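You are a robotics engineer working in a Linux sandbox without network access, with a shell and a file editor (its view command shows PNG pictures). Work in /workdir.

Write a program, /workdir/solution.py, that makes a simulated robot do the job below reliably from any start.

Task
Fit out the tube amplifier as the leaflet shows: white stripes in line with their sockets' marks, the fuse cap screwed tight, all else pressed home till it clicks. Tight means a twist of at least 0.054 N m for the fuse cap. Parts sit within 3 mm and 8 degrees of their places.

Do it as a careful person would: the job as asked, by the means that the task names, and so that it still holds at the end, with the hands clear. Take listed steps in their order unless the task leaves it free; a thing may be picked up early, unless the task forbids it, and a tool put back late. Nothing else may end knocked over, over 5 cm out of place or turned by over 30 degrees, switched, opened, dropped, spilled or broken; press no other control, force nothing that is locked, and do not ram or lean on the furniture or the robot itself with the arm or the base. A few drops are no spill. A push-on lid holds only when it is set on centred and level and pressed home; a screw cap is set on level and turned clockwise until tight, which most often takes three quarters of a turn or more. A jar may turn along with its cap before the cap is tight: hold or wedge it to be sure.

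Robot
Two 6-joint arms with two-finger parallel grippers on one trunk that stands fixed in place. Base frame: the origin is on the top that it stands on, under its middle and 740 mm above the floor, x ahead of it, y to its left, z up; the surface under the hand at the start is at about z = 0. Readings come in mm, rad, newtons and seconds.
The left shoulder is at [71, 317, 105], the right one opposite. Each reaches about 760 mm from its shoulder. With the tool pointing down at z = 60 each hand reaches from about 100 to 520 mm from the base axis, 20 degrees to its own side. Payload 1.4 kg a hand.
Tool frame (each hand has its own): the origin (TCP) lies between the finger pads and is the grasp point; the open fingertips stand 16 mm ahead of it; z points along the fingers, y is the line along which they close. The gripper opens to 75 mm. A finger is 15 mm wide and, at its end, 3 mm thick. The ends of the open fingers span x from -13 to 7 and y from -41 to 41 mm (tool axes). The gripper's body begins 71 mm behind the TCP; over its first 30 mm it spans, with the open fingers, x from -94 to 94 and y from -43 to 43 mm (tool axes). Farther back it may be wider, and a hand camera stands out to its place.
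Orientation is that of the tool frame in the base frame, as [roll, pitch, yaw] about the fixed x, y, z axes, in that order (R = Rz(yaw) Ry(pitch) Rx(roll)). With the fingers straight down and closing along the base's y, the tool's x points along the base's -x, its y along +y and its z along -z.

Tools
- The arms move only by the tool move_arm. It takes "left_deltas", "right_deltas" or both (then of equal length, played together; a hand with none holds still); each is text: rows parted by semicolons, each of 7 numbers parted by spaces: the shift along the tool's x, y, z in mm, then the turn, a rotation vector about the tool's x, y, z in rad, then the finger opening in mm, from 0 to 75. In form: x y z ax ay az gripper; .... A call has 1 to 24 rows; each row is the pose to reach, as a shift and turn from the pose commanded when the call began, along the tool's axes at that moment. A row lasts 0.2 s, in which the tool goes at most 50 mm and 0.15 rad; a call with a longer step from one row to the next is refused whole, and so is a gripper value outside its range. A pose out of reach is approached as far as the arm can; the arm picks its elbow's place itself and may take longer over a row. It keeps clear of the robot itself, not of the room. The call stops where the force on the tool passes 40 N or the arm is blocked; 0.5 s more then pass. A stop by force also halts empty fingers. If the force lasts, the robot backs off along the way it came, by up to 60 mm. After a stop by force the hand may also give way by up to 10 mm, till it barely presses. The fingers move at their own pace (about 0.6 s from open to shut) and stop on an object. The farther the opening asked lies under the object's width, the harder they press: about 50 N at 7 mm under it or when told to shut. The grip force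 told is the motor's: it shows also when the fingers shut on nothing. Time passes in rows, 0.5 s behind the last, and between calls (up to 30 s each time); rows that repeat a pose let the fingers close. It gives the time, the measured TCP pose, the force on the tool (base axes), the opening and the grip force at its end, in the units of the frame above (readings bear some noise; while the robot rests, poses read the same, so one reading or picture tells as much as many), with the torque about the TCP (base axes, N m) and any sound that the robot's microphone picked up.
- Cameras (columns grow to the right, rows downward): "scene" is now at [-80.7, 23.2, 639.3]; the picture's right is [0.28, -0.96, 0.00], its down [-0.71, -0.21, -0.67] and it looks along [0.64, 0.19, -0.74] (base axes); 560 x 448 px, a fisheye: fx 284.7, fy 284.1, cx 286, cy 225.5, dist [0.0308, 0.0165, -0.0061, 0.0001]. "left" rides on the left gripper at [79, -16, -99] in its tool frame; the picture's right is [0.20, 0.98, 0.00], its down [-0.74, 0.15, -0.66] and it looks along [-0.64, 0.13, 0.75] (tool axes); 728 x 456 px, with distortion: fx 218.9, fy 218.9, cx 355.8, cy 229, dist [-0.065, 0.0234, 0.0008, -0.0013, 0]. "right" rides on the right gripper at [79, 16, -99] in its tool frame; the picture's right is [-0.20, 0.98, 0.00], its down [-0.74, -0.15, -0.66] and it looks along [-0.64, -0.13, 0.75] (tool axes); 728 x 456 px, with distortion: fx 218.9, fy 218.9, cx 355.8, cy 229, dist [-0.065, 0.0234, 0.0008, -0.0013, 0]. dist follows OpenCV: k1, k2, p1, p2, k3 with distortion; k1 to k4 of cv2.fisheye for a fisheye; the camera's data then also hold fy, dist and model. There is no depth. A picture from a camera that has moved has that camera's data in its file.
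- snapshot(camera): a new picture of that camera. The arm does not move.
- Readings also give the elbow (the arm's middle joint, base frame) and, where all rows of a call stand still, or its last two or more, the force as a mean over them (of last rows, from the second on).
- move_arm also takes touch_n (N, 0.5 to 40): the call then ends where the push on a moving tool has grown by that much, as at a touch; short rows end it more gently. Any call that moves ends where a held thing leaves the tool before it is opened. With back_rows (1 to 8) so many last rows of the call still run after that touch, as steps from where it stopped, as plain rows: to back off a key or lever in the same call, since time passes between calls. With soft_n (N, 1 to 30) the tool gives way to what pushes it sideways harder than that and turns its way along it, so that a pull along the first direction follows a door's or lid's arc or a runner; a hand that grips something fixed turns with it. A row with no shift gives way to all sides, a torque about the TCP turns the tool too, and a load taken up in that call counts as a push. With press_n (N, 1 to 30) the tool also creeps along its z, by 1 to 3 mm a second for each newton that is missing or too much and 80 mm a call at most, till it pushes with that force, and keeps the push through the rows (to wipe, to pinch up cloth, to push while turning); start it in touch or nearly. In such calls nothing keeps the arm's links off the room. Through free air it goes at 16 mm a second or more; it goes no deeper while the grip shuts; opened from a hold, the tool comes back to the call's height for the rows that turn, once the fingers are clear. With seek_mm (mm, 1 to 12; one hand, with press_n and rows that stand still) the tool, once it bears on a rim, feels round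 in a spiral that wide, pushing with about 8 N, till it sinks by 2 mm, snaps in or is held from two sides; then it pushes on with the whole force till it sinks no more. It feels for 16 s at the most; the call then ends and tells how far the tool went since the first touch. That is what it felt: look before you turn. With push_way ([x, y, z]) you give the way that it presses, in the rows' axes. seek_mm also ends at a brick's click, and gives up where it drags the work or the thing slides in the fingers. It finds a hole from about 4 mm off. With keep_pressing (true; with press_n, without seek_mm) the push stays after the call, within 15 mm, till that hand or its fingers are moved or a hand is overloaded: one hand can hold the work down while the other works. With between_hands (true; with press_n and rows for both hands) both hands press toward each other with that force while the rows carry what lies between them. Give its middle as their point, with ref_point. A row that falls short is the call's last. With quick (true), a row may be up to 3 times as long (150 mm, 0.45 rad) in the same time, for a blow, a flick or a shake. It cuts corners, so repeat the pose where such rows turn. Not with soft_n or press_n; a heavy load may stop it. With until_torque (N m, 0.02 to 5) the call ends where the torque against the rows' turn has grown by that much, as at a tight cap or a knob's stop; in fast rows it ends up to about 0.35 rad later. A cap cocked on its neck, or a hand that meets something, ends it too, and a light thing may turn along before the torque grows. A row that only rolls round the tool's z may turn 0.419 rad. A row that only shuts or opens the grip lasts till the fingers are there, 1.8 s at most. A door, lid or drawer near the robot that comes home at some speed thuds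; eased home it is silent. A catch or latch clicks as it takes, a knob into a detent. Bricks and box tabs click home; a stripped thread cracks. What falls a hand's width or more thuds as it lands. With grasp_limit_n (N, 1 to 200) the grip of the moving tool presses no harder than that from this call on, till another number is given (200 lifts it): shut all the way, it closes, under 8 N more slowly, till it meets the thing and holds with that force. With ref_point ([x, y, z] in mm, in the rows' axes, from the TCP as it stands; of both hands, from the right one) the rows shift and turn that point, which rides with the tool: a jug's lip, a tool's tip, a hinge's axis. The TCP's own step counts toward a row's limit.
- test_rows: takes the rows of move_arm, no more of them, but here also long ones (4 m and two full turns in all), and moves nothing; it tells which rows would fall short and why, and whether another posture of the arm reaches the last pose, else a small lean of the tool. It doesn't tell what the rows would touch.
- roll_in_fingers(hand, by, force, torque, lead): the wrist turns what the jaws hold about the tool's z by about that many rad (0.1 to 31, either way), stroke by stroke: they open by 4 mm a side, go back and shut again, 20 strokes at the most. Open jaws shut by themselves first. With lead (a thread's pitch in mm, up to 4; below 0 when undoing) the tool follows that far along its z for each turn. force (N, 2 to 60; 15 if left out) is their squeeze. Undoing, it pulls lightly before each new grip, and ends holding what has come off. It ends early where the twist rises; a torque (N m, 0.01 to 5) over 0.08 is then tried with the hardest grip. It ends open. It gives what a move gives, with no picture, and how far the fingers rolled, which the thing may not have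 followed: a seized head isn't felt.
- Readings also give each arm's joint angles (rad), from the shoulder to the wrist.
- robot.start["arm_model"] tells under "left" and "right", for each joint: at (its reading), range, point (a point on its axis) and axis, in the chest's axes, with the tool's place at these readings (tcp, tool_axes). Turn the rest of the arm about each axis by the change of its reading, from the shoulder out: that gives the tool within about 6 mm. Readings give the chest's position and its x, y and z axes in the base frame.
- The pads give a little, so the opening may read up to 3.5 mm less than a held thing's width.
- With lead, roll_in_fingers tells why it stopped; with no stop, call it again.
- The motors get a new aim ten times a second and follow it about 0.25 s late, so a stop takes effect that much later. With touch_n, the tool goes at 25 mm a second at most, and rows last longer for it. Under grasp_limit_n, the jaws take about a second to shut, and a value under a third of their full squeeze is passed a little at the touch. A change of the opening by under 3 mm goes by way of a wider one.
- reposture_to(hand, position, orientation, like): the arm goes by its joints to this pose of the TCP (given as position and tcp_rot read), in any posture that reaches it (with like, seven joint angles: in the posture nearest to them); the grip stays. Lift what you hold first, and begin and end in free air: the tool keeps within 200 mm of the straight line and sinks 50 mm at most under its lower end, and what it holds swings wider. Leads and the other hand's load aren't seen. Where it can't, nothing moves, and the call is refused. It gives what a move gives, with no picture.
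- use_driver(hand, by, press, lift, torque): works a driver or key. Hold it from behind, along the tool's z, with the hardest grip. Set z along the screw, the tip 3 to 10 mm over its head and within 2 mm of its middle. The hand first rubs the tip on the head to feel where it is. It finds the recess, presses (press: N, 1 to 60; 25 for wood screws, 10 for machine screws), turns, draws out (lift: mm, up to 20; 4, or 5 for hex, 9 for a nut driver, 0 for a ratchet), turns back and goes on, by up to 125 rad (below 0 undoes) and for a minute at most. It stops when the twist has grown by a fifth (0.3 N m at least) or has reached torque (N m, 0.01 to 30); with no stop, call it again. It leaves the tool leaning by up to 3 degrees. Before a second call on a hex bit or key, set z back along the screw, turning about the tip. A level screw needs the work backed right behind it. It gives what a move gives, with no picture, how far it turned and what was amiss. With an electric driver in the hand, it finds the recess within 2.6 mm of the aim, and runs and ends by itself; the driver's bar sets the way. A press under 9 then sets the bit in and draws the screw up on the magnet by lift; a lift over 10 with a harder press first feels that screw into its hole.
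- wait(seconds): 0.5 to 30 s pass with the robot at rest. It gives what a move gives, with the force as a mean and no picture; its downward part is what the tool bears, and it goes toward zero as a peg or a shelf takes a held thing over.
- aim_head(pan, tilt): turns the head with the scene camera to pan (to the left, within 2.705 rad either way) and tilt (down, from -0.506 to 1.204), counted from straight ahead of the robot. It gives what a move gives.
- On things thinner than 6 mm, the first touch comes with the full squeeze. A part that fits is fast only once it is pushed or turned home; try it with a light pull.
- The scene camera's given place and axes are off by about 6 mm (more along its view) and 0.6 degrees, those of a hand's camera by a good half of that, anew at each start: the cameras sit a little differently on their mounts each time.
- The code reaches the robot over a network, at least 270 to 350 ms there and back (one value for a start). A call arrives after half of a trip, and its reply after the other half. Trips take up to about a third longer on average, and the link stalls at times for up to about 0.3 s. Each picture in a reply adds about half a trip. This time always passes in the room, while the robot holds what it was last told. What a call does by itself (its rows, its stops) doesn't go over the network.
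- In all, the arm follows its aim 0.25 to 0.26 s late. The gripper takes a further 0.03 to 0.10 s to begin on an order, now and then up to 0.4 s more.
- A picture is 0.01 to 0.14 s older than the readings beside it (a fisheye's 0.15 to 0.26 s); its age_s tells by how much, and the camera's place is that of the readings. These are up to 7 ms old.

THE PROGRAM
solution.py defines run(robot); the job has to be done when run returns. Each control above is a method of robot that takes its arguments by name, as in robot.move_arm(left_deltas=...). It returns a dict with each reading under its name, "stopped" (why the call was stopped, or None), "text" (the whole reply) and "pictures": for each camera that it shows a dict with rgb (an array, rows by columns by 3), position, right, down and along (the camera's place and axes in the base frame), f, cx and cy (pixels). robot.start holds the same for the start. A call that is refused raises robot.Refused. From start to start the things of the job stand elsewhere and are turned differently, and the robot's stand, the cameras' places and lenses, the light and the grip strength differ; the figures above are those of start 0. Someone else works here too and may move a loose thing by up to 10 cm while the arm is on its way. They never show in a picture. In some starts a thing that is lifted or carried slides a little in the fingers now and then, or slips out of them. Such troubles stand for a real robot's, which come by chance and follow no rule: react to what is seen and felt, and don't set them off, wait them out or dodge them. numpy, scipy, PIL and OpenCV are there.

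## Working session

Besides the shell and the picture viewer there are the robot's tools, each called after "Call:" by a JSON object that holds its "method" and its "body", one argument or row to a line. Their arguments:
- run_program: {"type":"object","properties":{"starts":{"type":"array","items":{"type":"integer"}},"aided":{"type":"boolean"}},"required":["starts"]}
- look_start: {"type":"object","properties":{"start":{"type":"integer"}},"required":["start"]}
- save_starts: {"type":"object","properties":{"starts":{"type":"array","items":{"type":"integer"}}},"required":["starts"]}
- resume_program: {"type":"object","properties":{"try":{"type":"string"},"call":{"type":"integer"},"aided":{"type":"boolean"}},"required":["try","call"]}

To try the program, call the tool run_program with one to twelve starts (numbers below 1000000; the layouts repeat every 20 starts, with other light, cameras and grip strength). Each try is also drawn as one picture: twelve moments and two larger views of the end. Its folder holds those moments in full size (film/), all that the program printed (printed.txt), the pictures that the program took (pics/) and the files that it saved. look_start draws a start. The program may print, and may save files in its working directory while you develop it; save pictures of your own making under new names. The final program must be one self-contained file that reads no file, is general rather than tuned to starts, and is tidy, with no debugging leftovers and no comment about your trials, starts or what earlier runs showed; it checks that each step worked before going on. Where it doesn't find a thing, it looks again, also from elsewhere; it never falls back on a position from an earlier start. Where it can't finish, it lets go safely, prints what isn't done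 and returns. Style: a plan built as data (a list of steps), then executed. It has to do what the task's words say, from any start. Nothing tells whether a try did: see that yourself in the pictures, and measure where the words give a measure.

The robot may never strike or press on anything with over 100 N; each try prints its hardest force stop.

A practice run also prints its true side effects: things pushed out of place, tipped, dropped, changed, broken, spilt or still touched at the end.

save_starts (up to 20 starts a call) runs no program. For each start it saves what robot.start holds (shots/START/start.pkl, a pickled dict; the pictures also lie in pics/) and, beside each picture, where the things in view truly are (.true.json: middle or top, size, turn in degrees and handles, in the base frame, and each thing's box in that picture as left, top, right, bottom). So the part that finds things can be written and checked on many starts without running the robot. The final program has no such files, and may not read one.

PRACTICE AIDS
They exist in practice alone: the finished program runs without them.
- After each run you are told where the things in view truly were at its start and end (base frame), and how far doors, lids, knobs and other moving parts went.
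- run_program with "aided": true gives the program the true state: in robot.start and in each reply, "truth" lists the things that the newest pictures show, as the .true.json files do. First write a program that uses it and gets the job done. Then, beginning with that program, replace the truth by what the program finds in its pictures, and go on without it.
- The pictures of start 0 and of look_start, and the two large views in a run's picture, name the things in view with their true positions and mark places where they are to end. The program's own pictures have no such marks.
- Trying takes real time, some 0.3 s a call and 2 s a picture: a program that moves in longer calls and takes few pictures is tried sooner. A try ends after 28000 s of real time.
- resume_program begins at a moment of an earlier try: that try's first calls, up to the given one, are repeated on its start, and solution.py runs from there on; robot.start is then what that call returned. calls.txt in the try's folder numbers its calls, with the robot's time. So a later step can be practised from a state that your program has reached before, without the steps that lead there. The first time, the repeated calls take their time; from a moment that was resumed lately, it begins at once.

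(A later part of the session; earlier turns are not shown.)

```bash
cd /workdir && ls -la src dev && wc -l src/*.py && cat src/a_geometry.py src/b_vision.py
```

```text
dev:
total 168
drwxr-xr-x  2 agent agent 4096 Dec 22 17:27 .
drwxr-xr-x 11 agent agent 4096 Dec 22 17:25 ..
-rw-r--r--  1 agent agent 2064 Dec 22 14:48 ba.py
-rw-r--r--  1 agent agent 2104 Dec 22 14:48 ba1.py
-rw-r--r--  1 agent agent  673 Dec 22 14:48 ba2.py
-rw-r--r--  1 agent agent 3383 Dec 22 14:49 ba3.py
-rw-r--r--  1 agent agent 1558 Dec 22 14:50 ba4.py
-rw-r--r--  1 agent agent 3339 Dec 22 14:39 base.py
-rw-r--r--  1 agent agent 2099 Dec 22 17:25 debug.py
-rw-r--r--  1 agent agent  538 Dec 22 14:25 e1.py
-rw-r--r--  1 agent agent 3011 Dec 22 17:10 e10.py
-rw-r--r--  1 agent agent 2069 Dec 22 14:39 e2.py
-rw-r--r--  1 agent agent 2351 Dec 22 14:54 e3.py
-rw-r--r--  1 agent agent  679 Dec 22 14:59 e4.py
-rw-r--r--  1 agent agent  729 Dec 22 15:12 e5.py
-rw-r--r--  1 agent agent 1489 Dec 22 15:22 e6.py
-rw-r--r--  1 agent agent 2063 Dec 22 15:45 e7.py
-rw-r--r--  1 agent agent 2483 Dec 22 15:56 e8.py
-rw-r--r--  1 agent agent 1377 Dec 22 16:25 e9.py
-rw-r--r--  1 agent agent 6474 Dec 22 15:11 exp.py
-rw-r--r--  1 agent agent 3000 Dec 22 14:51 fing.py
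-rw-r--r--  1 agent agent 1426 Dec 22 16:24 fric.py
-rw-r--r--  1 agent agent 1111 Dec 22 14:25 geo.py
-rw-r--r--  1 agent agent 1462 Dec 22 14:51 kfit.py
-rw-r--r--  1 agent agent 1419 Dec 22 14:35 kin.py
-rw-r--r--  1 agent agent 1342 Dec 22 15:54 lib.py
-rwxr-xr-x  1 agent agent  176 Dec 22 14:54 mk.sh
-rw-r--r--  1 agent agent  817 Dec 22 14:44 mont.py
-rw-r--r--  1 agent agent  624 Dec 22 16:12 peaks.py
-rw-r--r--  1 agent agent 1298 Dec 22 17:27 pres.py
-rw-r--r--  1 agent agent  438 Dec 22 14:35 rect.py
-rw-r--r--  1 agent agent 2029 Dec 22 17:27 resid.py
-rw-r--r--  1 agent agent 2608 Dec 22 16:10 ringmap.py
-rw-r--r--  1 agent agent 2137 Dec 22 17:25 scene.py
-rw-r--r--  1 agent agent  880 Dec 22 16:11 showmap.py
-rw-r--r--  1 agent agent  581 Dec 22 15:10 t1.py
-rw-r--r--  1 agent agent  758 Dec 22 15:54 t2.py
-rw-r--r--  1 agent agent 1216 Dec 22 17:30 t3.py
-rw-r--r--  1 agent agent 1197 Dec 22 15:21 t4.py
-rw-r--r--  1 agent agent  521 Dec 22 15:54 t5.py
-rw-r--r--  1 agent agent 2047 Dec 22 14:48 tools.py

src:
total 88
drwxr-xr-x  2 agent agent  4096 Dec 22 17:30 .
drwxr-xr-x 11 agent agent  4096 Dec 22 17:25 ..
-rw-r--r--  1 agent agent  7314 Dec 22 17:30 a_geometry.py
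-rw-r--r--  1 agent agent 12008 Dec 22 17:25 b_vision.py
-rw-r--r--  1 agent agent 11864 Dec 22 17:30 c_kit.py
-rw-r--r--  1 agent agent 11065 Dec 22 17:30 d_arm.py
-rw-r--r--  1 agent agent 15187 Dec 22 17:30 e_cell.py
-rw-r--r--  1 agent agent 13375 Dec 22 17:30 f_work.py
-rw-r--r--  1 agent agent   842 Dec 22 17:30 g_run.py
  196 src/a_geometry.py
  237 src/b_vision.py
  223 src/c_kit.py
  227 src/d_arm.py
  273 src/e_cell.py
  256 src/f_work.py
   20 src/g_run.py
 1432 total
import cv2
import numpy as np
from scipy.spatial.transform import Rotation

cv2.setNumThreads(1)
UP = np.array([0., 0., 1.])


# ---------------------------------------------------------------- poses (4 x 4, mm)

def turn(vector):
    return cv2.Rodrigues(np.asarray(vector, float))[0]


def turn_vector(matrix):
    return Rotation.from_matrix(matrix[:3, :3]).as_rotvec()


def pose(place=(0, 0, 0), axes=None):
    result = np.eye(4)
    result[:3, 3] = place
    if axes is not None:
        result[:3, :3] = axes
    return result


def flat_pose(x, y, z=0., yaw=0.):
    return pose((x, y, z), turn((0, 0, yaw)))


def inverse(T):
    return pose(-T[:3, :3].T @ T[:3, 3], T[:3, :3].T)


def apply(T, points):
    return np.asarray(points, float) @ T[:3, :3].T + T[:3, 3]


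def nudge(step):
    """The pose for a small step: a shift (mm) and a turn (rad)."""
    return pose(step[:3], turn(step[3:]))


def step_of(T):
    return np.r_[T[:3, 3], turn_vector(T)]


def yaw_of(T):
    return np.arctan2(T[1, 0] - T[0, 1], T[0, 0] + T[1, 1])


def tilt_of(T):
    return np.arccos(np.clip(T[2, 2], -1, 1))


def wrap(angle):
    return (angle + np.pi) % (2 * np.pi) - np.pi


def unit(v):
    return v / (np.linalg.norm(v, axis=-1, keepdims=True) + 1e-12)


def spread(mm, degrees):
    """Standard deviations of a step, from numbers or triples."""
    return np.r_[np.broadcast_to(mm, 3), np.radians(np.broadcast_to(degrees, 3))]


# ---------------------------------------------------------------- solids

class Round:
    """A body of revolution about an upright axis.

    profile: (radius, height) from bottom to top; rings: circles that show as edges;
    ridges: circles that show as thin bright lines; clear: it hides nothing (glass).
    """

    def __init__(self, profile, rings=(), ridges=(), at=(0, 0), clear=False, sides=True):
        self.profile = np.array(profile, float)
        self.circles = [(r, z, 0) for r, z in rings] + [(r, z, 1) for r, z in ridges]
        self.at = np.array([at[0], at[1], 0.])
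        self.clear, self.sides = clear, sides

    def edges(self, eye, gap):
        """Points, tangents and kinds of the edges seen from eye."""
        eye = eye - self.at
        out = []
        for r, z, kind in self.circles:
            a = np.linspace(0, 2 * np.pi, max(10, int(6.3 * round(r) / gap)), endpoint=False)
            c, s = np.cos(a), np.sin(a)
            out.append(np.c_[r * c, r * s, z + 0 * a, -s, c, 0 * a, kind + 0 * a])
        far, towards = np.hypot(eye[0], eye[1]) + 1e-9, np.arctan2(eye[1], eye[0])
        for (r0, z0), (r1, z1) in zip(self.profile, self.profile[1:] if self.sides else []):
            count = int(round(np.hypot(r1 - r0, z1 - z0)) / gap)
            if z1 - z0 < .5 or count == 0:
                continue
            slope = (r1 - r0) / (z1 - z0)
            cosine = (r0 + slope * (eye[2] - z0)) / far
            if abs(cosine) > .97:
                continue
            t = (np.arange(count) + .5) / count
            for side in (-1, 1):
                a = towards + side * np.arccos(cosine)
                r, c, s = r0 + t * (r1 - r0), np.cos(a), np.sin(a)
                way = np.tile(unit(np.array([slope * c, slope * s, 1])), (count, 1))
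                out.append(np.c_[r * c, r * s, z0 + t * (z1 - z0), way, 0 * t])
        out = np.vstack(out) if out else np.zeros((0, 7))
        out[:, :3] += self.at
        return out

    def hides(self, eye, points, margin):
        """Which points lie behind this solid, made larger by margin."""
        eye, d = eye - self.at, eye - points
        p = points - self.at
        hidden = np.zeros(len(p), bool)
        dz = np.where(np.abs(d[:, 2]) < 1e-6, 1e-6, d[:, 2])
        for (r0, z0), (r1, z1) in zip(self.profile, self.profile[1:]):
            if z1 - z0 < .5:
                continue
            k = (r1 - r0) / (z1 - z0)
            ta, tb = (z0 - margin - p[:, 2]) / dz, (z1 + margin - p[:, 2]) / dz
            lo, hi = np.maximum(np.minimum(ta, tb), 0), np.minimum(np.maximum(ta, tb), 1)
            r = r0 + margin + k * (p[:, 2] - z0)
            a = d[:, 0] ** 2 + d[:, 1] ** 2 - (k * dz) ** 2
            b = p[:, 0] * d[:, 0] + p[:, 1] * d[:, 1] - r * k * dz
            c = p[:, 0] ** 2 + p[:, 1] ** 2 - r ** 2
            for t in (lo, hi, np.clip(-b / np.where(a > 1e-9, a, 1e-9), lo, hi)):
                hidden |= (lo < hi) & (a * t * t + 2 * b * t + c < 0)
        return hidden

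    def distance(self, points):
        """How far points lie outside the cylinder that holds this solid."""
        p = points - self.at
        side = np.hypot(p[..., 0], p[..., 1]) - self.profile[:, 0].max()
        ends = np.maximum(self.profile[0, 1] - p[..., 2], p[..., 2] - self.profile[-1, 1])
        return np.hypot(np.maximum(side, 0), np.maximum(ends, 0)) + np.minimum(np.maximum(side, ends), 0)


class Block:
    """An upright box; shows names the edges to use: t(op), b(ottom), u(pright)."""

    clear = False

    def __init__(self, xs, ys, zs, shows='tu'):
        self.lo, self.hi = np.array([xs, ys, zs], float).T
        self.shows = shows

    def edges(self, eye, gap):
        out, ends = [np.zeros((0, 7))], (self.lo, self.hi)
        for axis in range(3):
            i, j = [k for k in range(3) if k != axis]
            count = int(round(self.hi[axis] - self.lo[axis]) / (1.5 * gap))
            for a in (0, 1):
                for b in (0, 1):
                    if count and ('u' if axis == 2 else 'bt'[b]) in self.shows:
                        rows = np.zeros((count, 7))
                        t = (np.arange(count) + .5) / count
                        rows[:, axis] = self.lo[axis] + t * (self.hi[axis] - self.lo[axis])
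                        rows[:, i], rows[:, j], rows[:, 3 + axis] = ends[a][i], ends[b][j], 1
                        out.append(rows)
        return np.vstack(out)

    def hides(self, eye, points, margin):
        d = eye - points
        d = np.where(np.abs(d) < 1e-6, 1e-6, d)
        ta, tb = (self.lo - margin - points) / d, (self.hi + margin - points) / d
        return np.maximum(np.minimum(ta, tb).max(1), 0) < np.minimum(np.maximum(ta, tb).min(1), 1)

    def distance(self, points):
        d = np.maximum(self.lo - points, points - self.hi)
        return np.linalg.norm(np.maximum(d, 0), axis=-1) + np.minimum(d.max(-1), 0)


def seen_edges(shown, blockers, eye, gap=2., around=()):
    """The edges of the shown (pose, solids) pairs, as rows of point, tangent and kind.

    Left out is what they themselves or the things around hide, and what lies behind or close beside a blocker.
    """
    rows = []
    for T, solids in shown:
        local_eye = apply(inverse(T), eye)
        e = np.vstack([s.edges(local_eye, gap) for s in solids])
        rows.append(np.c_[apply(T, e[:, :3]), e[:, 3:6] @ T[:3, :3].T, e[:, 6]])
    rows = np.vstack(rows)
    for pairs, margin in ((shown, -.25), (around, -.25), (blockers, 1.5)):
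        for T, solids in pairs:
            back = inverse(T)
            local_eye, points = apply(back, eye), apply(back, rows[:, :3])
            hidden = np.zeros(len(rows), bool)
            for s in solids:
                if margin > 0 or not s.clear:
                    hidden |= s.hides(local_eye, points, margin)
            rows = rows[~hidden]
    return rows


# ---------------------------------------------------------------- pictures

class Picture:
    """A picture with its lens; all points are in the camera's frame."""

    WAYS = 8

    def __init__(self, data):
        self.rgb = data['rgb']
        self.height, self.width = self.rgb.shape[:2]
        self.focal = np.array([data['f'], data.get('fy', data['f'])])
        self.centre = np.array([data['cx'], data['cy']])
        self.dist = np.array(data['dist'], float)
        self.fisheye = data['model'] == 'fisheye'
        u, _, vt = np.linalg.svd(np.array([data['right'], data['down'], data['along']]).T)
        self.told = pose(data['position'], u @ vt)
        self.smooth = cv2.GaussianBlur(self.rgb.astype(np.float32), (0, 0), .7)
        self.covered = np.zeros((self.height, self.width), np.uint8)
        self.edge_distances = None

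    def project(self, points):
        xy = points[..., :2] / np.maximum(points[..., 2:], 1.)
        k, r2 = self.dist, np.minimum((xy ** 2).sum(-1, keepdims=True), 400 if self.fisheye else 6)
        if self.fisheye:
            r = np.sqrt(r2) + 1e-9
            t = np.arctan(r)
            bent = xy * t * (1 + k[0] * t ** 2 + k[1] * t ** 4 + k[2] * t ** 6 + k[3] * t ** 8) / r
        else:
            skew = k[[3, 2]]
            bent = xy * (1 + k[0] * r2 + k[1] * r2 ** 2 + k[4] * r2 ** 3 + 2 * xy @ skew[:, None]) + r2 * skew
        return bent * self.focal + self.centre

    def rays(self, pixels):
        matrix = np.array([[self.focal[0], 0, self.centre[0]], [0, self.focal[1], self.centre[1]], [0, 0, 1]])
        pixels = np.asarray(pixels, float).reshape(-1, 1, 2)
        if self.fisheye:
            xy = cv2.fisheye.undistortPoints(pixels, matrix, self.dist)
        else:
            xy = cv2.undistortPointsIter(pixels, matrix, self.dist, None, None, (3, 40, 1e-9))
        return unit(np.c_[xy.reshape(-1, 2), np.ones(len(xy))])

    def cover(self, points, margin):
        """Marks the hull of these points as hidden."""
        t = np.linspace(0, 1, 5)[:, None, None, None]
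        between = (points[:, None] * t + points[None] * (1 - t)).reshape(-1, 3)
        hull = cv2.convexHull(self.project(between).round().astype(np.int32))
        cv2.fillConvexPoly(self.covered, hull, 1)
        cv2.polylines(self.covered, [hull], True, 1, 2 * margin + 1)

    def open_at(self, pixels, border=5):
        u, v = np.rint(pixels).astype(int).T
        inside = (u >= border) & (u < self.width - border) & (v >= border) & (v < self.height - border)
        return inside & (self.covered[v.clip(0, self.height - 1), u.clip(0, self.width - 1)] == 0)

    def colours(self, pixels):
        pixels = np.asarray(pixels, np.float32)
        grid = pixels.reshape(-1, pixels.shape[-2], 2)
        found = cv2.remap(self.smooth, grid[..., 0], grid[..., 1], cv2.INTER_CUBIC, borderMode=cv2.BORDER_REPLICATE)
        return found.reshape(pixels.shape[:-1] + (3,))

    def nearness(self, sigma):
        """For each edge direction, a map that is high near such an edge and about nought in clutter."""
        if self.edge_distances is None:
            gx, gy = (cv2.Sobel(self.smooth, cv2.CV_32F, a, 1 - a) for a in (1, 0))
            best = np.argmax(gx ** 2 + gy ** 2, axis=2)[..., None]
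            gx, gy = (np.take_along_axis(g, best, 2)[..., 0] for g in (gx, gy))
            edge = cv2.Canny(gx.astype(np.int16), gy.astype(np.int16), 18, 36, L2gradient=True) > 0
            way = np.arctan2(gy, gx) * self.WAYS / np.pi
            self.edge_distances = []
            for k in range(self.WAYS):
                alike = np.abs((way - k + self.WAYS / 2) % self.WAYS - self.WAYS / 2) < .9
                self.edge_distances.append(cv2.distanceTransform(np.uint8(~(edge & alike)), cv2.DIST_L2, 3))
        maps = []
        for distance in self.edge_distances:
            near = np.exp(-.5 * (distance / sigma) ** 2)
            near -= .7 * cv2.blur(near, (int(8 * sigma) + 13,) * 2)
            near[self.covered > 0] = .1
            near[[0, -1]], near[:, [0, -1]] = .1, .1
            maps.append(near)
        return np.array(maps)

    def peaks(self, pixels, normals, kinds, reach):
        """Offsets and strengths of the three best edges (or bright lines) across each point."""
        s = np.arange(-reach - 1.5, reach + 1.6, .5)
        along = normals[:, ::-1] * (1, -1)
        line = pixels[:, None] + s[None, :, None] * normals[:, None]
        colour = sum(self.colours(line + t * along[:, None]) for t in (-1, 0, 1)) / 3
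        slope = np.linalg.norm(colour[:, 3:-1] - colour[:, 1:-3], axis=2)
        ridge = np.maximum((2 * colour[:, 2:-2] - colour[:, 4:] - colour[:, :-4]).sum(2), 0)
        value = np.where(kinds[:, None] > 0, ridge, slope)
        left, mid, right = value[:, :-2], value[:, 1:-1], value[:, 2:]
        offsets = s[3:-3] + .25 * (left - right) / np.minimum(left - 2 * mid + right, -1e-6)
        strength = np.where((mid >= left) & (mid > right), mid, 0)
        order = np.argsort(-strength, axis=1)[:, :3]
        strength = np.take_along_axis(strength, order, 1)
        return np.where(strength > 0, np.take_along_axis(offsets, order, 1), 99.), strength


class Outline:
    """Edges of a model in a picture; the model's pose in the camera is view."""

    def __init__(self, picture, view, rows, masked=True):
        self.picture, self.view = picture, view
        points = apply(view, rows[:, :3])
        keep = points[:, 2] > 25
        if masked:
            keep &= picture.open_at(picture.project(points))
        self.rows = rows[keep]
        self.place(view)

    def place(self, view):
        """Works out pixels, normals, and how the pixels move with a step of the model."""
        self.view, project, p = view, self.picture.project, self.rows[:, :3]
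        self.pixels = project(apply(view, p))
        slopes = np.stack([project(apply(view, p + .1 * e)) - self.pixels for e in np.eye(3)], 2) / .1
        self.normals = unit(np.einsum('nij,nj->ni', slopes, self.rows[:, 3:6]))[:, ::-1] * (1, -1)
        self.moves = np.concatenate([slopes, np.cross(p[:, None], slopes)], 2)

    def scores(self, steps, maps, most=400):
        """How well the edges lie on the picture's after each of these steps."""
        pick = np.unique(np.linspace(0, len(self.rows) - 1, min(most, len(self.rows))).astype(int))
        ways = np.rint(np.arctan2(self.normals[pick, 1], self.normals[pick, 0]) * len(maps) / np.pi)
        at = self.pixels[pick].ravel() + steps @ self.moves[pick].reshape(-1, 6).T
        u = np.rint(at[:, 0::2]).astype(int).clip(0, maps.shape[2] - 1)
        v = np.rint(at[:, 1::2]).astype(int).clip(0, maps.shape[1] - 1)
        return maps[ways.astype(int) % len(maps), v, u].mean(1)

    def match(self, reach):
        """Finds the picture's edges near the model's; returns them as offsets along the normals."""
        offsets, strength = self.picture.peaks(self.pixels, self.normals, self.rows[:, 6], reach)
        trust = strength ** 2 / (strength ** 2 + 7. ** 2) * (strength / (strength[:, :1] + 1e-6))
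        return offsets, trust


def weigh(offsets, trust, sigma):
    """Chooses each point's likeliest edge: its offset and its weight."""
    weight = trust * np.exp(-.5 * (offsets / sigma) ** 2)
    best = np.argmax(weight, axis=1)[:, None]
    return np.take_along_axis(offsets, best, 1)[:, 0], np.take_along_axis(weight, best, 1)[:, 0]


def search(picture, view, edges_at, root, sigmas=(6., 3.5, 2.), count=2500):
    """Looks for the best pose among view @ nudge(root @ z), z standard normal."""
    rng = np.random.default_rng(0)
    outline = Outline(picture, view, edges_at(view))
    if len(outline.rows) < 12:
        return view
    z = rng.standard_normal((2 * count, root.shape[1]))
    z[0] = 0
    moves = (outline.moves @ root).reshape(-1, root.shape[1])
    shape = np.linalg.inv(np.linalg.cholesky(2 * moves.T @ moves / len(moves) + 4 * np.eye(root.shape[1])))
    for sigma in sigmas:
        maps = picture.nearness(sigma)
        for jitter in (1.2, .6, .3):
            value = outline.scores(z @ root.T, maps) - .002 * (z ** 2).sum(1)
            best = z[np.argsort(-value)[:count // 40]]
            z = np.repeat(best, 20, axis=0)
            z = np.vstack([best, z + jitter * sigma * rng.standard_normal(z.shape) @ shape])
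    return view @ nudge(root @ best[0])


def flat_poses(places, z=0.):
    """A stack of level poses from rows of x, y and yaw."""
    T = np.tile(np.eye(4), (len(places), 1, 1))
    T[:, :3, :3] = Rotation.from_rotvec(places[:, 2:] * UP).as_matrix()
    T[:, :2, 3], T[:, 2, 3] = places[:, :2], z
    return T


def sweep(picture, views, rows, maps, most=160):
    """How well a model's edges lie on the picture's, for each of many poses of the model in the camera."""
    rows = rows[np.unique(np.linspace(0, len(rows) - 1, min(most, len(rows))).astype(int))].astype(np.float32)
    scores = []
    for chunk in np.array_split(views.astype(np.float32), len(views) // 1000 + 1):
        axes = chunk[:, :3, :3].transpose(0, 2, 1)
        points = rows[:, :3] @ axes + chunk[:, None, :3, 3]
        pixels = picture.project(points)
        along = picture.project(points + rows[:, 3:6] @ axes) - pixels
        ways = np.rint(np.arctan2(along[..., 0], -along[..., 1]) * len(maps) / np.pi).astype(int) % len(maps)
        u, v = np.rint(pixels.clip(0, (picture.width - 1, picture.height - 1))).astype(int).transpose(2, 0, 1)
        scores.append(maps[ways, v, u].mean(1))
    return np.concatenate(scores)


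def best_places(places, scores, count, apart):
    """The count best places (rows of x, y, ...) that lie at least apart from each other."""
    chosen, scores = [], scores.copy()
    while len(chosen) < count and scores.max() > -1:
        chosen.append(places[np.argmax(scores)])
        scores[np.linalg.norm(places[:, :2] - chosen[-1][:2], axis=1) < apart] = -1
    return chosen


def grid(*ranges):
    """All combinations of values from (first, last, step) ranges."""
    axes = np.meshgrid(*[np.arange(a, b + step / 2, step) for a, b, step in ranges], indexing='ij')
    return np.stack(axes, -1).reshape(-1, len(ranges))


class Fit:
    """A model's pose in the camera, refined from start, with prior view @ nudge(root @ z) for z standard normal."""

    NOISE = 1.

    def __init__(self, picture, view, edges_at, root, start=None, sigmas=(2.5, 1.5, 1., .7), masked=True):
        self.view = view if start is None else start
        self.support, self.count, self.root = 0., 0, root
        z = np.linalg.lstsq(root, step_of(inverse(view) @ self.view), rcond=None)[0]
        outline = None
        for stage, sigma in enumerate(sigmas):
            if outline is None or stage == len(sigmas) - 2:
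                outline = Outline(picture, self.view, edges_at(self.view), masked)
            if len(outline.rows) < 6:
                return
            outline.place(self.view)
            offsets, trust = outline.match(2 * sigma + 1.5)
            slopes = np.einsum('ni,nij->nj', outline.normals, outline.moves) @ root / self.NOISE
            change = np.zeros(len(z))
            for _ in range(5):
                moved = slopes @ change * self.NOISE
                offset, weight = weigh(offsets - moved[:, None], trust, sigma)
                normal = slopes.T @ (slopes * weight[:, None]) + np.eye(len(z))
                change = np.linalg.solve(normal, slopes.T @ (weight * (offset + moved)) / self.NOISE - z)
            z = z + change
            self.view = self.view @ nudge(root @ change)
        self.root = root @ np.linalg.cholesky(np.linalg.inv(normal))
        self.outline, self.weight, self.offset = outline, weight, offset
        self.support, self.count, self.surprise = weight.mean(), len(weight), np.linalg.norm(z)


def carried(T, root):
    """Re-expresses steps taken in frame T as steps of the frame that T is given in."""
    R, p = T[:3, :3], T[:3, 3]
    turns = R @ root[3:]
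    return np.vstack([R @ root[:3] + np.cross(p, turns.T).T, turns])
```

```bash
cd /workdir && cat src/c_kit.py
```

```text
# ---------------------------------------------------------------- the kit (x to the back, y to the left)

def cap_of(radius, base, rise, pieces=4):
    """The profile of a rounded top."""
    return [(radius * np.cos(a), base + rise * np.sin(a)) for a in np.linspace(0, np.pi / 2, pieces + 1)[1:]]


DECK = 46.
BOARD = 8.
FUSE_HOLDER, PILOT = (-60, 110.2), (-60.2, 45)
SHAFTS = [(-60, -20), (-60, -80)]
SMALL_SOCKETS = [(-9, 115.2), (-9, 63.1), (-9, 11)]
OCTAL_SOCKETS = [(54, 30), (54, -30), (-3, -45), (-11, -108)]

CHASSIS = [
    Block((-83.7, 83.7), (-138.8, 138.8), (0, DECK), 't'),
    Block((41.3, 67.3), (73.7, 133.3), (DECK, 107.6), 'tub'), Block((31, 77), (79, 128), (DECK, 103), ''),
    Block((41.2, 67.1), (-133, -79.4), (DECK, 94.8), 'tub'), Block((31, 77), (-128, -85), (DECK, 90), ''),
    Round([(7.8, DECK), (7.8, 65.9)], [(7.8, DECK), (7.8, 65.9), (4.65, 65.9)], at=FUSE_HOLDER),
    Round([(8.75, DECK), (8.75, 55.6)], [(8.75, DECK), (8.75, 55.6), (5.6, 55.6)], at=PILOT),
    *[Round([(2.85, 49), (2.85, 61.3)], [(2.85, 61.3)], at=at) for at in SHAFTS],
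    *[Round([(12.5, DECK), (12.5, 59.6)], [(12.5, DECK)], [(11.8, 59.6)], at=at) for at in SMALL_SOCKETS],
    *[Round([(16.3, DECK), (16.3, 57.1)], [(16.3, DECK), (16.3, 57.1), (5.8, 57.1)], at=at) for at in OCTAL_SOCKETS]]
LEFT_TRAY = [
    Block((-49.6, 249.5), (-119.5, 119.5), (0, BOARD), 't'), Block((-48.1, -33.9), (-42.7, 42.7), (7.9, 8.1), 't'),
    Block((54.8, 85.2), (-85.2, 85.2), (BOARD, 16), 't'), Block((-13.1, 13.1), (-43.1, -16.9), (BOARD, 15.8), 't'),
    Block((-11.6, 11.6), (78.4, 101.6), (BOARD, 19.8), 't')]
RIGHT_TRAY = [
    Block((-64.6, 234.5), (-119.5, 119.5), (0, BOARD), 't'), Block((-63.1, -48.9), (-42.7, 42.7), (7.9, 8.1), 't'),
    Block((66.5, 103.2), (-103, 103), (BOARD, 21.8), 't')]


class Kind:
    """A kind of part; its frame has the origin at its foot and, if it has one, the white stripe towards -x.

    The fingers take it at grip_at above its foot, where it is width thick, with force newtons.
    Over the chassis its foot is free above free_at, meets the socket at rim_at and is home at home_at.
    """

    def __init__(self, solids, width, grip_at, force, free_at, rim_at, home_at, keyed=False, most_lean=65):
        self.solids, self.width, self.grip_at, self.force = solids, width, grip_at, force
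        self.free_at, self.rim_at, self.home_at = free_at, rim_at, home_at
        self.keyed, self.most_lean = keyed, most_lean
        self.height = max(s.profile[-1, 1] for s in solids)
        self.radius = max(s.profile[:, 0].max() for s in solids)


def cylinder(radius, bottom, top, **more):
    return Round([(radius, bottom), (radius, top)], [(radius, bottom), (radius, top)], **more)


def octal(base_top, body, width, grip_at):
    solids = [Round([(4, 0), (4, 11.9)], sides=False), cylinder(BASE_RADIUS, 11.9, base_top), *body]
    return Kind(solids, width, grip_at, 30, 57.1, 57.1, 45.5, keyed=True)


BASE_RADIUS = 15.65
FUSE = Kind([Round([(3.05, 0), (3.05, 31), (2.7, 31.5)], [(3.1, 0), (3.1, 5.8), (3.1, 26.2), (2.75, 31.45)])],
            6.2, 29.5, 12, 66, 66, 46)
BULB = Kind([cylinder(4.5, 0, 12.4), Round([(5.45, 15), (5.45, 22.5)] + cap_of(5.45, 22.5, 5.5, 2), clear=True)],
            11, 21, 15, 55.6, 55.6, 46)
DOME = Kind([Round([(11.8, 0), (11.8, 9)], [(11.9, .5)]),
             Round([(11.3, 9), (11.3, 28)] + cap_of(11.3, 28, 10), [(11.35, 9)])],
            22.5, 20, 22, 74, 55.6, 46)
CAP = Kind([Round([(11.25, 0), (11.3, 22.4), (9, 24)], [(11.25, .6), (11.15, 22.4)])],
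           22.5, 14, 20, 78, 66, 63, most_lean=0)
KNOB = Kind([Round([(13.4, 0), (13.4, 18), (9.7, 20.3)], [(13.4, .55), (13.45, 18), (7.9, 20.25)])],
            26.5, 13, 25, 61.3, 61.3, 49)
SMALL_TUBE = Kind([Round([(6, 0), (6, 8)], sides=False),
                   Round([(5, 19), (5, 37)], [(8.5, 18.4), (8.5, 37.6)], sides=False),
                   Round([(10.3, 8), (10.3, 43)] + cap_of(10.3, 43, 9) + [(1, 55)], [(10.35, 8.55)], clear=True)],
                  20.6, 30, 22, 59.6, 55, 47)
SHIELD = Kind([Round([(14.7, 0), (14.6, 60.2)], [(14.7, .3), (14.6, 60), (4.7, 60.6)])],
              29.2, 42, 25, 102, 59.6, 46)
RECTIFIER = octal(33, [Round([(9, 45), (9, 68)], [(12.2, 44.1), (12.2, 71.7)], sides=False),
                       Round([(14.4, 34), (14.4, 77)] + cap_of(14.4, 77, 10), clear=True)], 28.6, 60)
CAPACITOR = octal(33.4, [cylinder(17.45, 33.2, 85.9)], 34.8, 62)
OUTPUT_TUBE = octal(33.5, [Round([(9.5, 49), (9.5, 80)], [(11.7, 48), (11.7, 83.4)], sides=False),
                           Round([(15, 35), (15.8, 40), (19.3, 61), (19.3, 72), (13.4, 87), (13.3, 100), (5, 108)],
                                 clear=True)], 38.6, 66)


class Station:
    """The chassis or a tray, standing level on the table, somewhere within area (x and y ranges)."""

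    def __init__(self, name, solids, area):
        self.name, self.solids, self.area, self.pose = name, solids, area, np.eye(4)


class Part:
    """A loose part: its pose is given in its station's frame, its seat in the chassis's."""

    def __init__(self, name, kind, station, place, socket, yaw=0.):
        self.name, self.kind, self.station = name, kind, station
        self.pose, self.seat = flat_pose(*place, np.radians(yaw)), flat_pose(*socket, kind.home_at)
        self.fitted = False

    def in_base(self):
        return self.station.pose @ self.pose


class Bench:
    """What stands on the table. The parts begin in their trays' holders; pictures confirm or correct that."""

    def __init__(self):
        self.chassis = Station('chassis', CHASSIS, ((160, 500), (-60, 340)))
        left = Station('left tray', LEFT_TRAY, ((90, 400), (280, 640)))
        right = Station('right tray', RIGHT_TRAY, ((90, 400), (-440, -60)))
        self.stations, self.fixtures = [self.chassis, left, right], []
        parts = [
            Part('bulb', BULB, left, (0, -30, BOARD), PILOT),
            Part('fuse', FUSE, left, (0, 90, BOARD), FUSE_HOLDER),
            Part('dome', DOME, left, (0, -90, BOARD), PILOT),
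            Part('fuse cap', CAP, left, (0, 30, BOARD), FUSE_HOLDER),
            Part('knob 1', KNOB, right, (0, 40, BOARD), SHAFTS[0]),
            Part('knob 2', KNOB, right, (0, -40, BOARD), SHAFTS[1]),
            Part('rectifier', RECTIFIER, right, (85, 85, 10), OCTAL_SOCKETS[0], 35),
            Part('capacitor', CAPACITOR, right, (85, 25, 10), OCTAL_SOCKETS[1], -50),
            Part('output tube 1', OUTPUT_TUBE, right, (85, -30, 10), OCTAL_SOCKETS[2], -25),
            Part('output tube 2', OUTPUT_TUBE, right, (85, -85, 10), OCTAL_SOCKETS[3], 60)]
        for k, (y, socket) in enumerate(zip((-70, 0, 70), SMALL_SOCKETS[::-1])):
            parts.append(Part(f'small tube {k + 1}', SMALL_TUBE, left, (70, y, 10), socket))
            parts.append(Part(f'shield {k + 1}', SHIELD, left, (140, y, BOARD), socket))
        self.parts = {part.name: part for part in parts}

    def parts_at(self, station, but=()):
        return [(p.pose, p.kind.solids) for p in self.parts.values() if p.station is station and p not in but]

    def ground(self, places):
        """The height of the table, or of the flat of a station, at these places."""
        heights = np.zeros(len(places))
        for station in self.stations:
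            local = apply(inverse(station.pose), np.c_[places, heights])[:, :2]
            for block in (s for s in station.solids if isinstance(s, Block)):
                over = ((local > block.lo[:2]) & (local < block.hi[:2])).all(1)
                heights[over] = np.maximum(heights[over], block.hi[2])
        return heights

    def obstacles(self, but=()):
        found = [(s.pose, s.solids) for s in self.stations] + self.fixtures
        return found + [(p.in_base(), p.kind.solids) for p in self.parts.values() if p.station and p not in but]


# ---------------------------------------------------------------- the gripper (tool frame)

# One finger's corners and the edges that its own camera sees; y counts from its inner face.
FINGER = np.array([(6.5, 0, 17), (-7, 0, 16), (6.5, 2.5, 17), (-7, 2.5, 16), (6.6, 7.5, -12), (-30, 7.5, -12),
                   (7, 1, -52), (7, 25, -52), (-64, 25, -52), (7, 25, -70), (7, 1, -70), (-80, 2, -70), (-80, 25, -70)])
FINGER_EDGES = [((6.54, 2.82, 14.4), (6.61, 7.23, -10.35)), ((6.62, 8.13, -13.35), (6.79, 21.35, -45.34)),
                ((-8.23, -.08, 12.24), (-39.95, 1.5, -23.57)), ((3.5, .16, 16.09), (-5.44, -.12, 14.34))]
PAD = np.array([-.5, 0, 8.])      # the middle of the grip
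PALM = np.array([(x, y, z) for x in (8, -94) for y in (-48, 48) for z in (-66, -100)], float)


def fingers(opening):
    return [(FINGER + (0, opening / 2, 0)) * (1, side, 1) for side in (1, -1)]


def finger_edges(opening):
    rows = []
    for side in (1, -1):
        for ends in FINGER_EDGES:
            a, b = (np.array(ends) + (0, opening / 2, 0)) * (1, side, 1)
            t = np.linspace(0, 1, int(np.linalg.norm(b - a) / 1.2))[:, None]
            rows.append(np.c_[a + t * (b - a), 0 * t + unit(b - a), 0 * t])
    return np.vstack(rows)


def hand_balls(opening, camera):
    """Balls (centre, radius) that fill the fingers, the palm, the wrist and the camera."""
    finger = []
    for z in np.arange(14, -66, -6.):
        back, thick = np.interp(-z, (-16, 70), (-7, -80)), np.interp(-z, (-17, 12, 52), (2.5, 7.5, 25))
        r = max(thick / 2, 2.)
        count = max(2, int((6.5 - back) / (2 * r + 3)) + 1)
        finger += [(x, opening / 2 + r, z, r) for x in np.linspace(6.5 - r, back + r, count)]
    body = [(x, y, -84, 18) for x in (-9, -32, -55, -78) for y in (-32, -11, 11, 32)]
    wrist = [(-44, 0, -125, 36), (-44, 0, -165, 40), (-90, 0, -165, 36)]
    stalk = [(*(camera * (1 - t) + t * np.array([-20, 0, -120])), 9) for t in np.linspace(.2, .9, 5)]
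    finger = np.array(finger)
    return np.vstack([finger, finger * (1, -1, 1, 1), body, wrist, stalk, (*camera, 21)])


def stripe_angle(picture, view):
    """By how much the white stripe on an octal base is turned from where view has it; None if it doesn't show."""
    eye = inverse(view)[:3, 3]
    angles = np.arctan2(eye[1], eye[0]) + np.radians(np.arange(-76, 76.1, .5))
    points = np.stack(np.broadcast_arrays(BASE_RADIUS * np.cos(angles), BASE_RADIUS * np.sin(angles),
                                          np.arange(14, 30.)[:, None]), 2)
    white = np.percentile(picture.colours(picture.project(apply(view, points))).min(2), 30, axis=0)
    smooth = np.convolve(white, np.ones(21) / 21, 'same')
    rise = smooth - np.maximum(np.roll(smooth, 26), np.roll(smooth, -26))
    k = 26 + np.argmax(rise[26:-26])
    if rise[k] < 20:
        return None
    near = slice(k - 22, k + 23)
    weight = np.clip((white[near] - smooth[k]) / rise[k] + .7, 0, .4)
    return wrap(weight @ angles[near] / weight.sum() - np.pi)


def part_balls(kind):
    """Balls that fill a part."""
    r = kind.radius
    return np.array([(0, 0, z, r) for z in np.linspace(.6 * r, kind.height - .6 * r, int(kind.height / r) + 1)])


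def clearance(tools, balls, obstacles):
    """For each tool pose, the least gap between the balls and the table or an obstacle."""
    centres = balls[:, :3] @ tools[:, :3, :3].transpose(0, 2, 1) + tools[:, None, :3, 3]
    gaps = centres[..., 2] - balls[:, 3]
    radii = np.broadcast_to(balls[:, 3], gaps.shape)
    low = gaps < 200
    points, radii, least = centres[low], radii[low], gaps[low]
    for T, solids in obstacles:
        local = apply(inverse(T), points)
        near = np.flatnonzero(np.hypot(local[:, 0], local[:, 1]) < (320 if len(solids) > 2 and
                                                                   isinstance(solids[0], Block) else 110))
        for s in solids:
            least[near] = np.minimum(least[near], s.distance(local[near]) - radii[near])
    gaps[low] = least
    return gaps.min(1)
```

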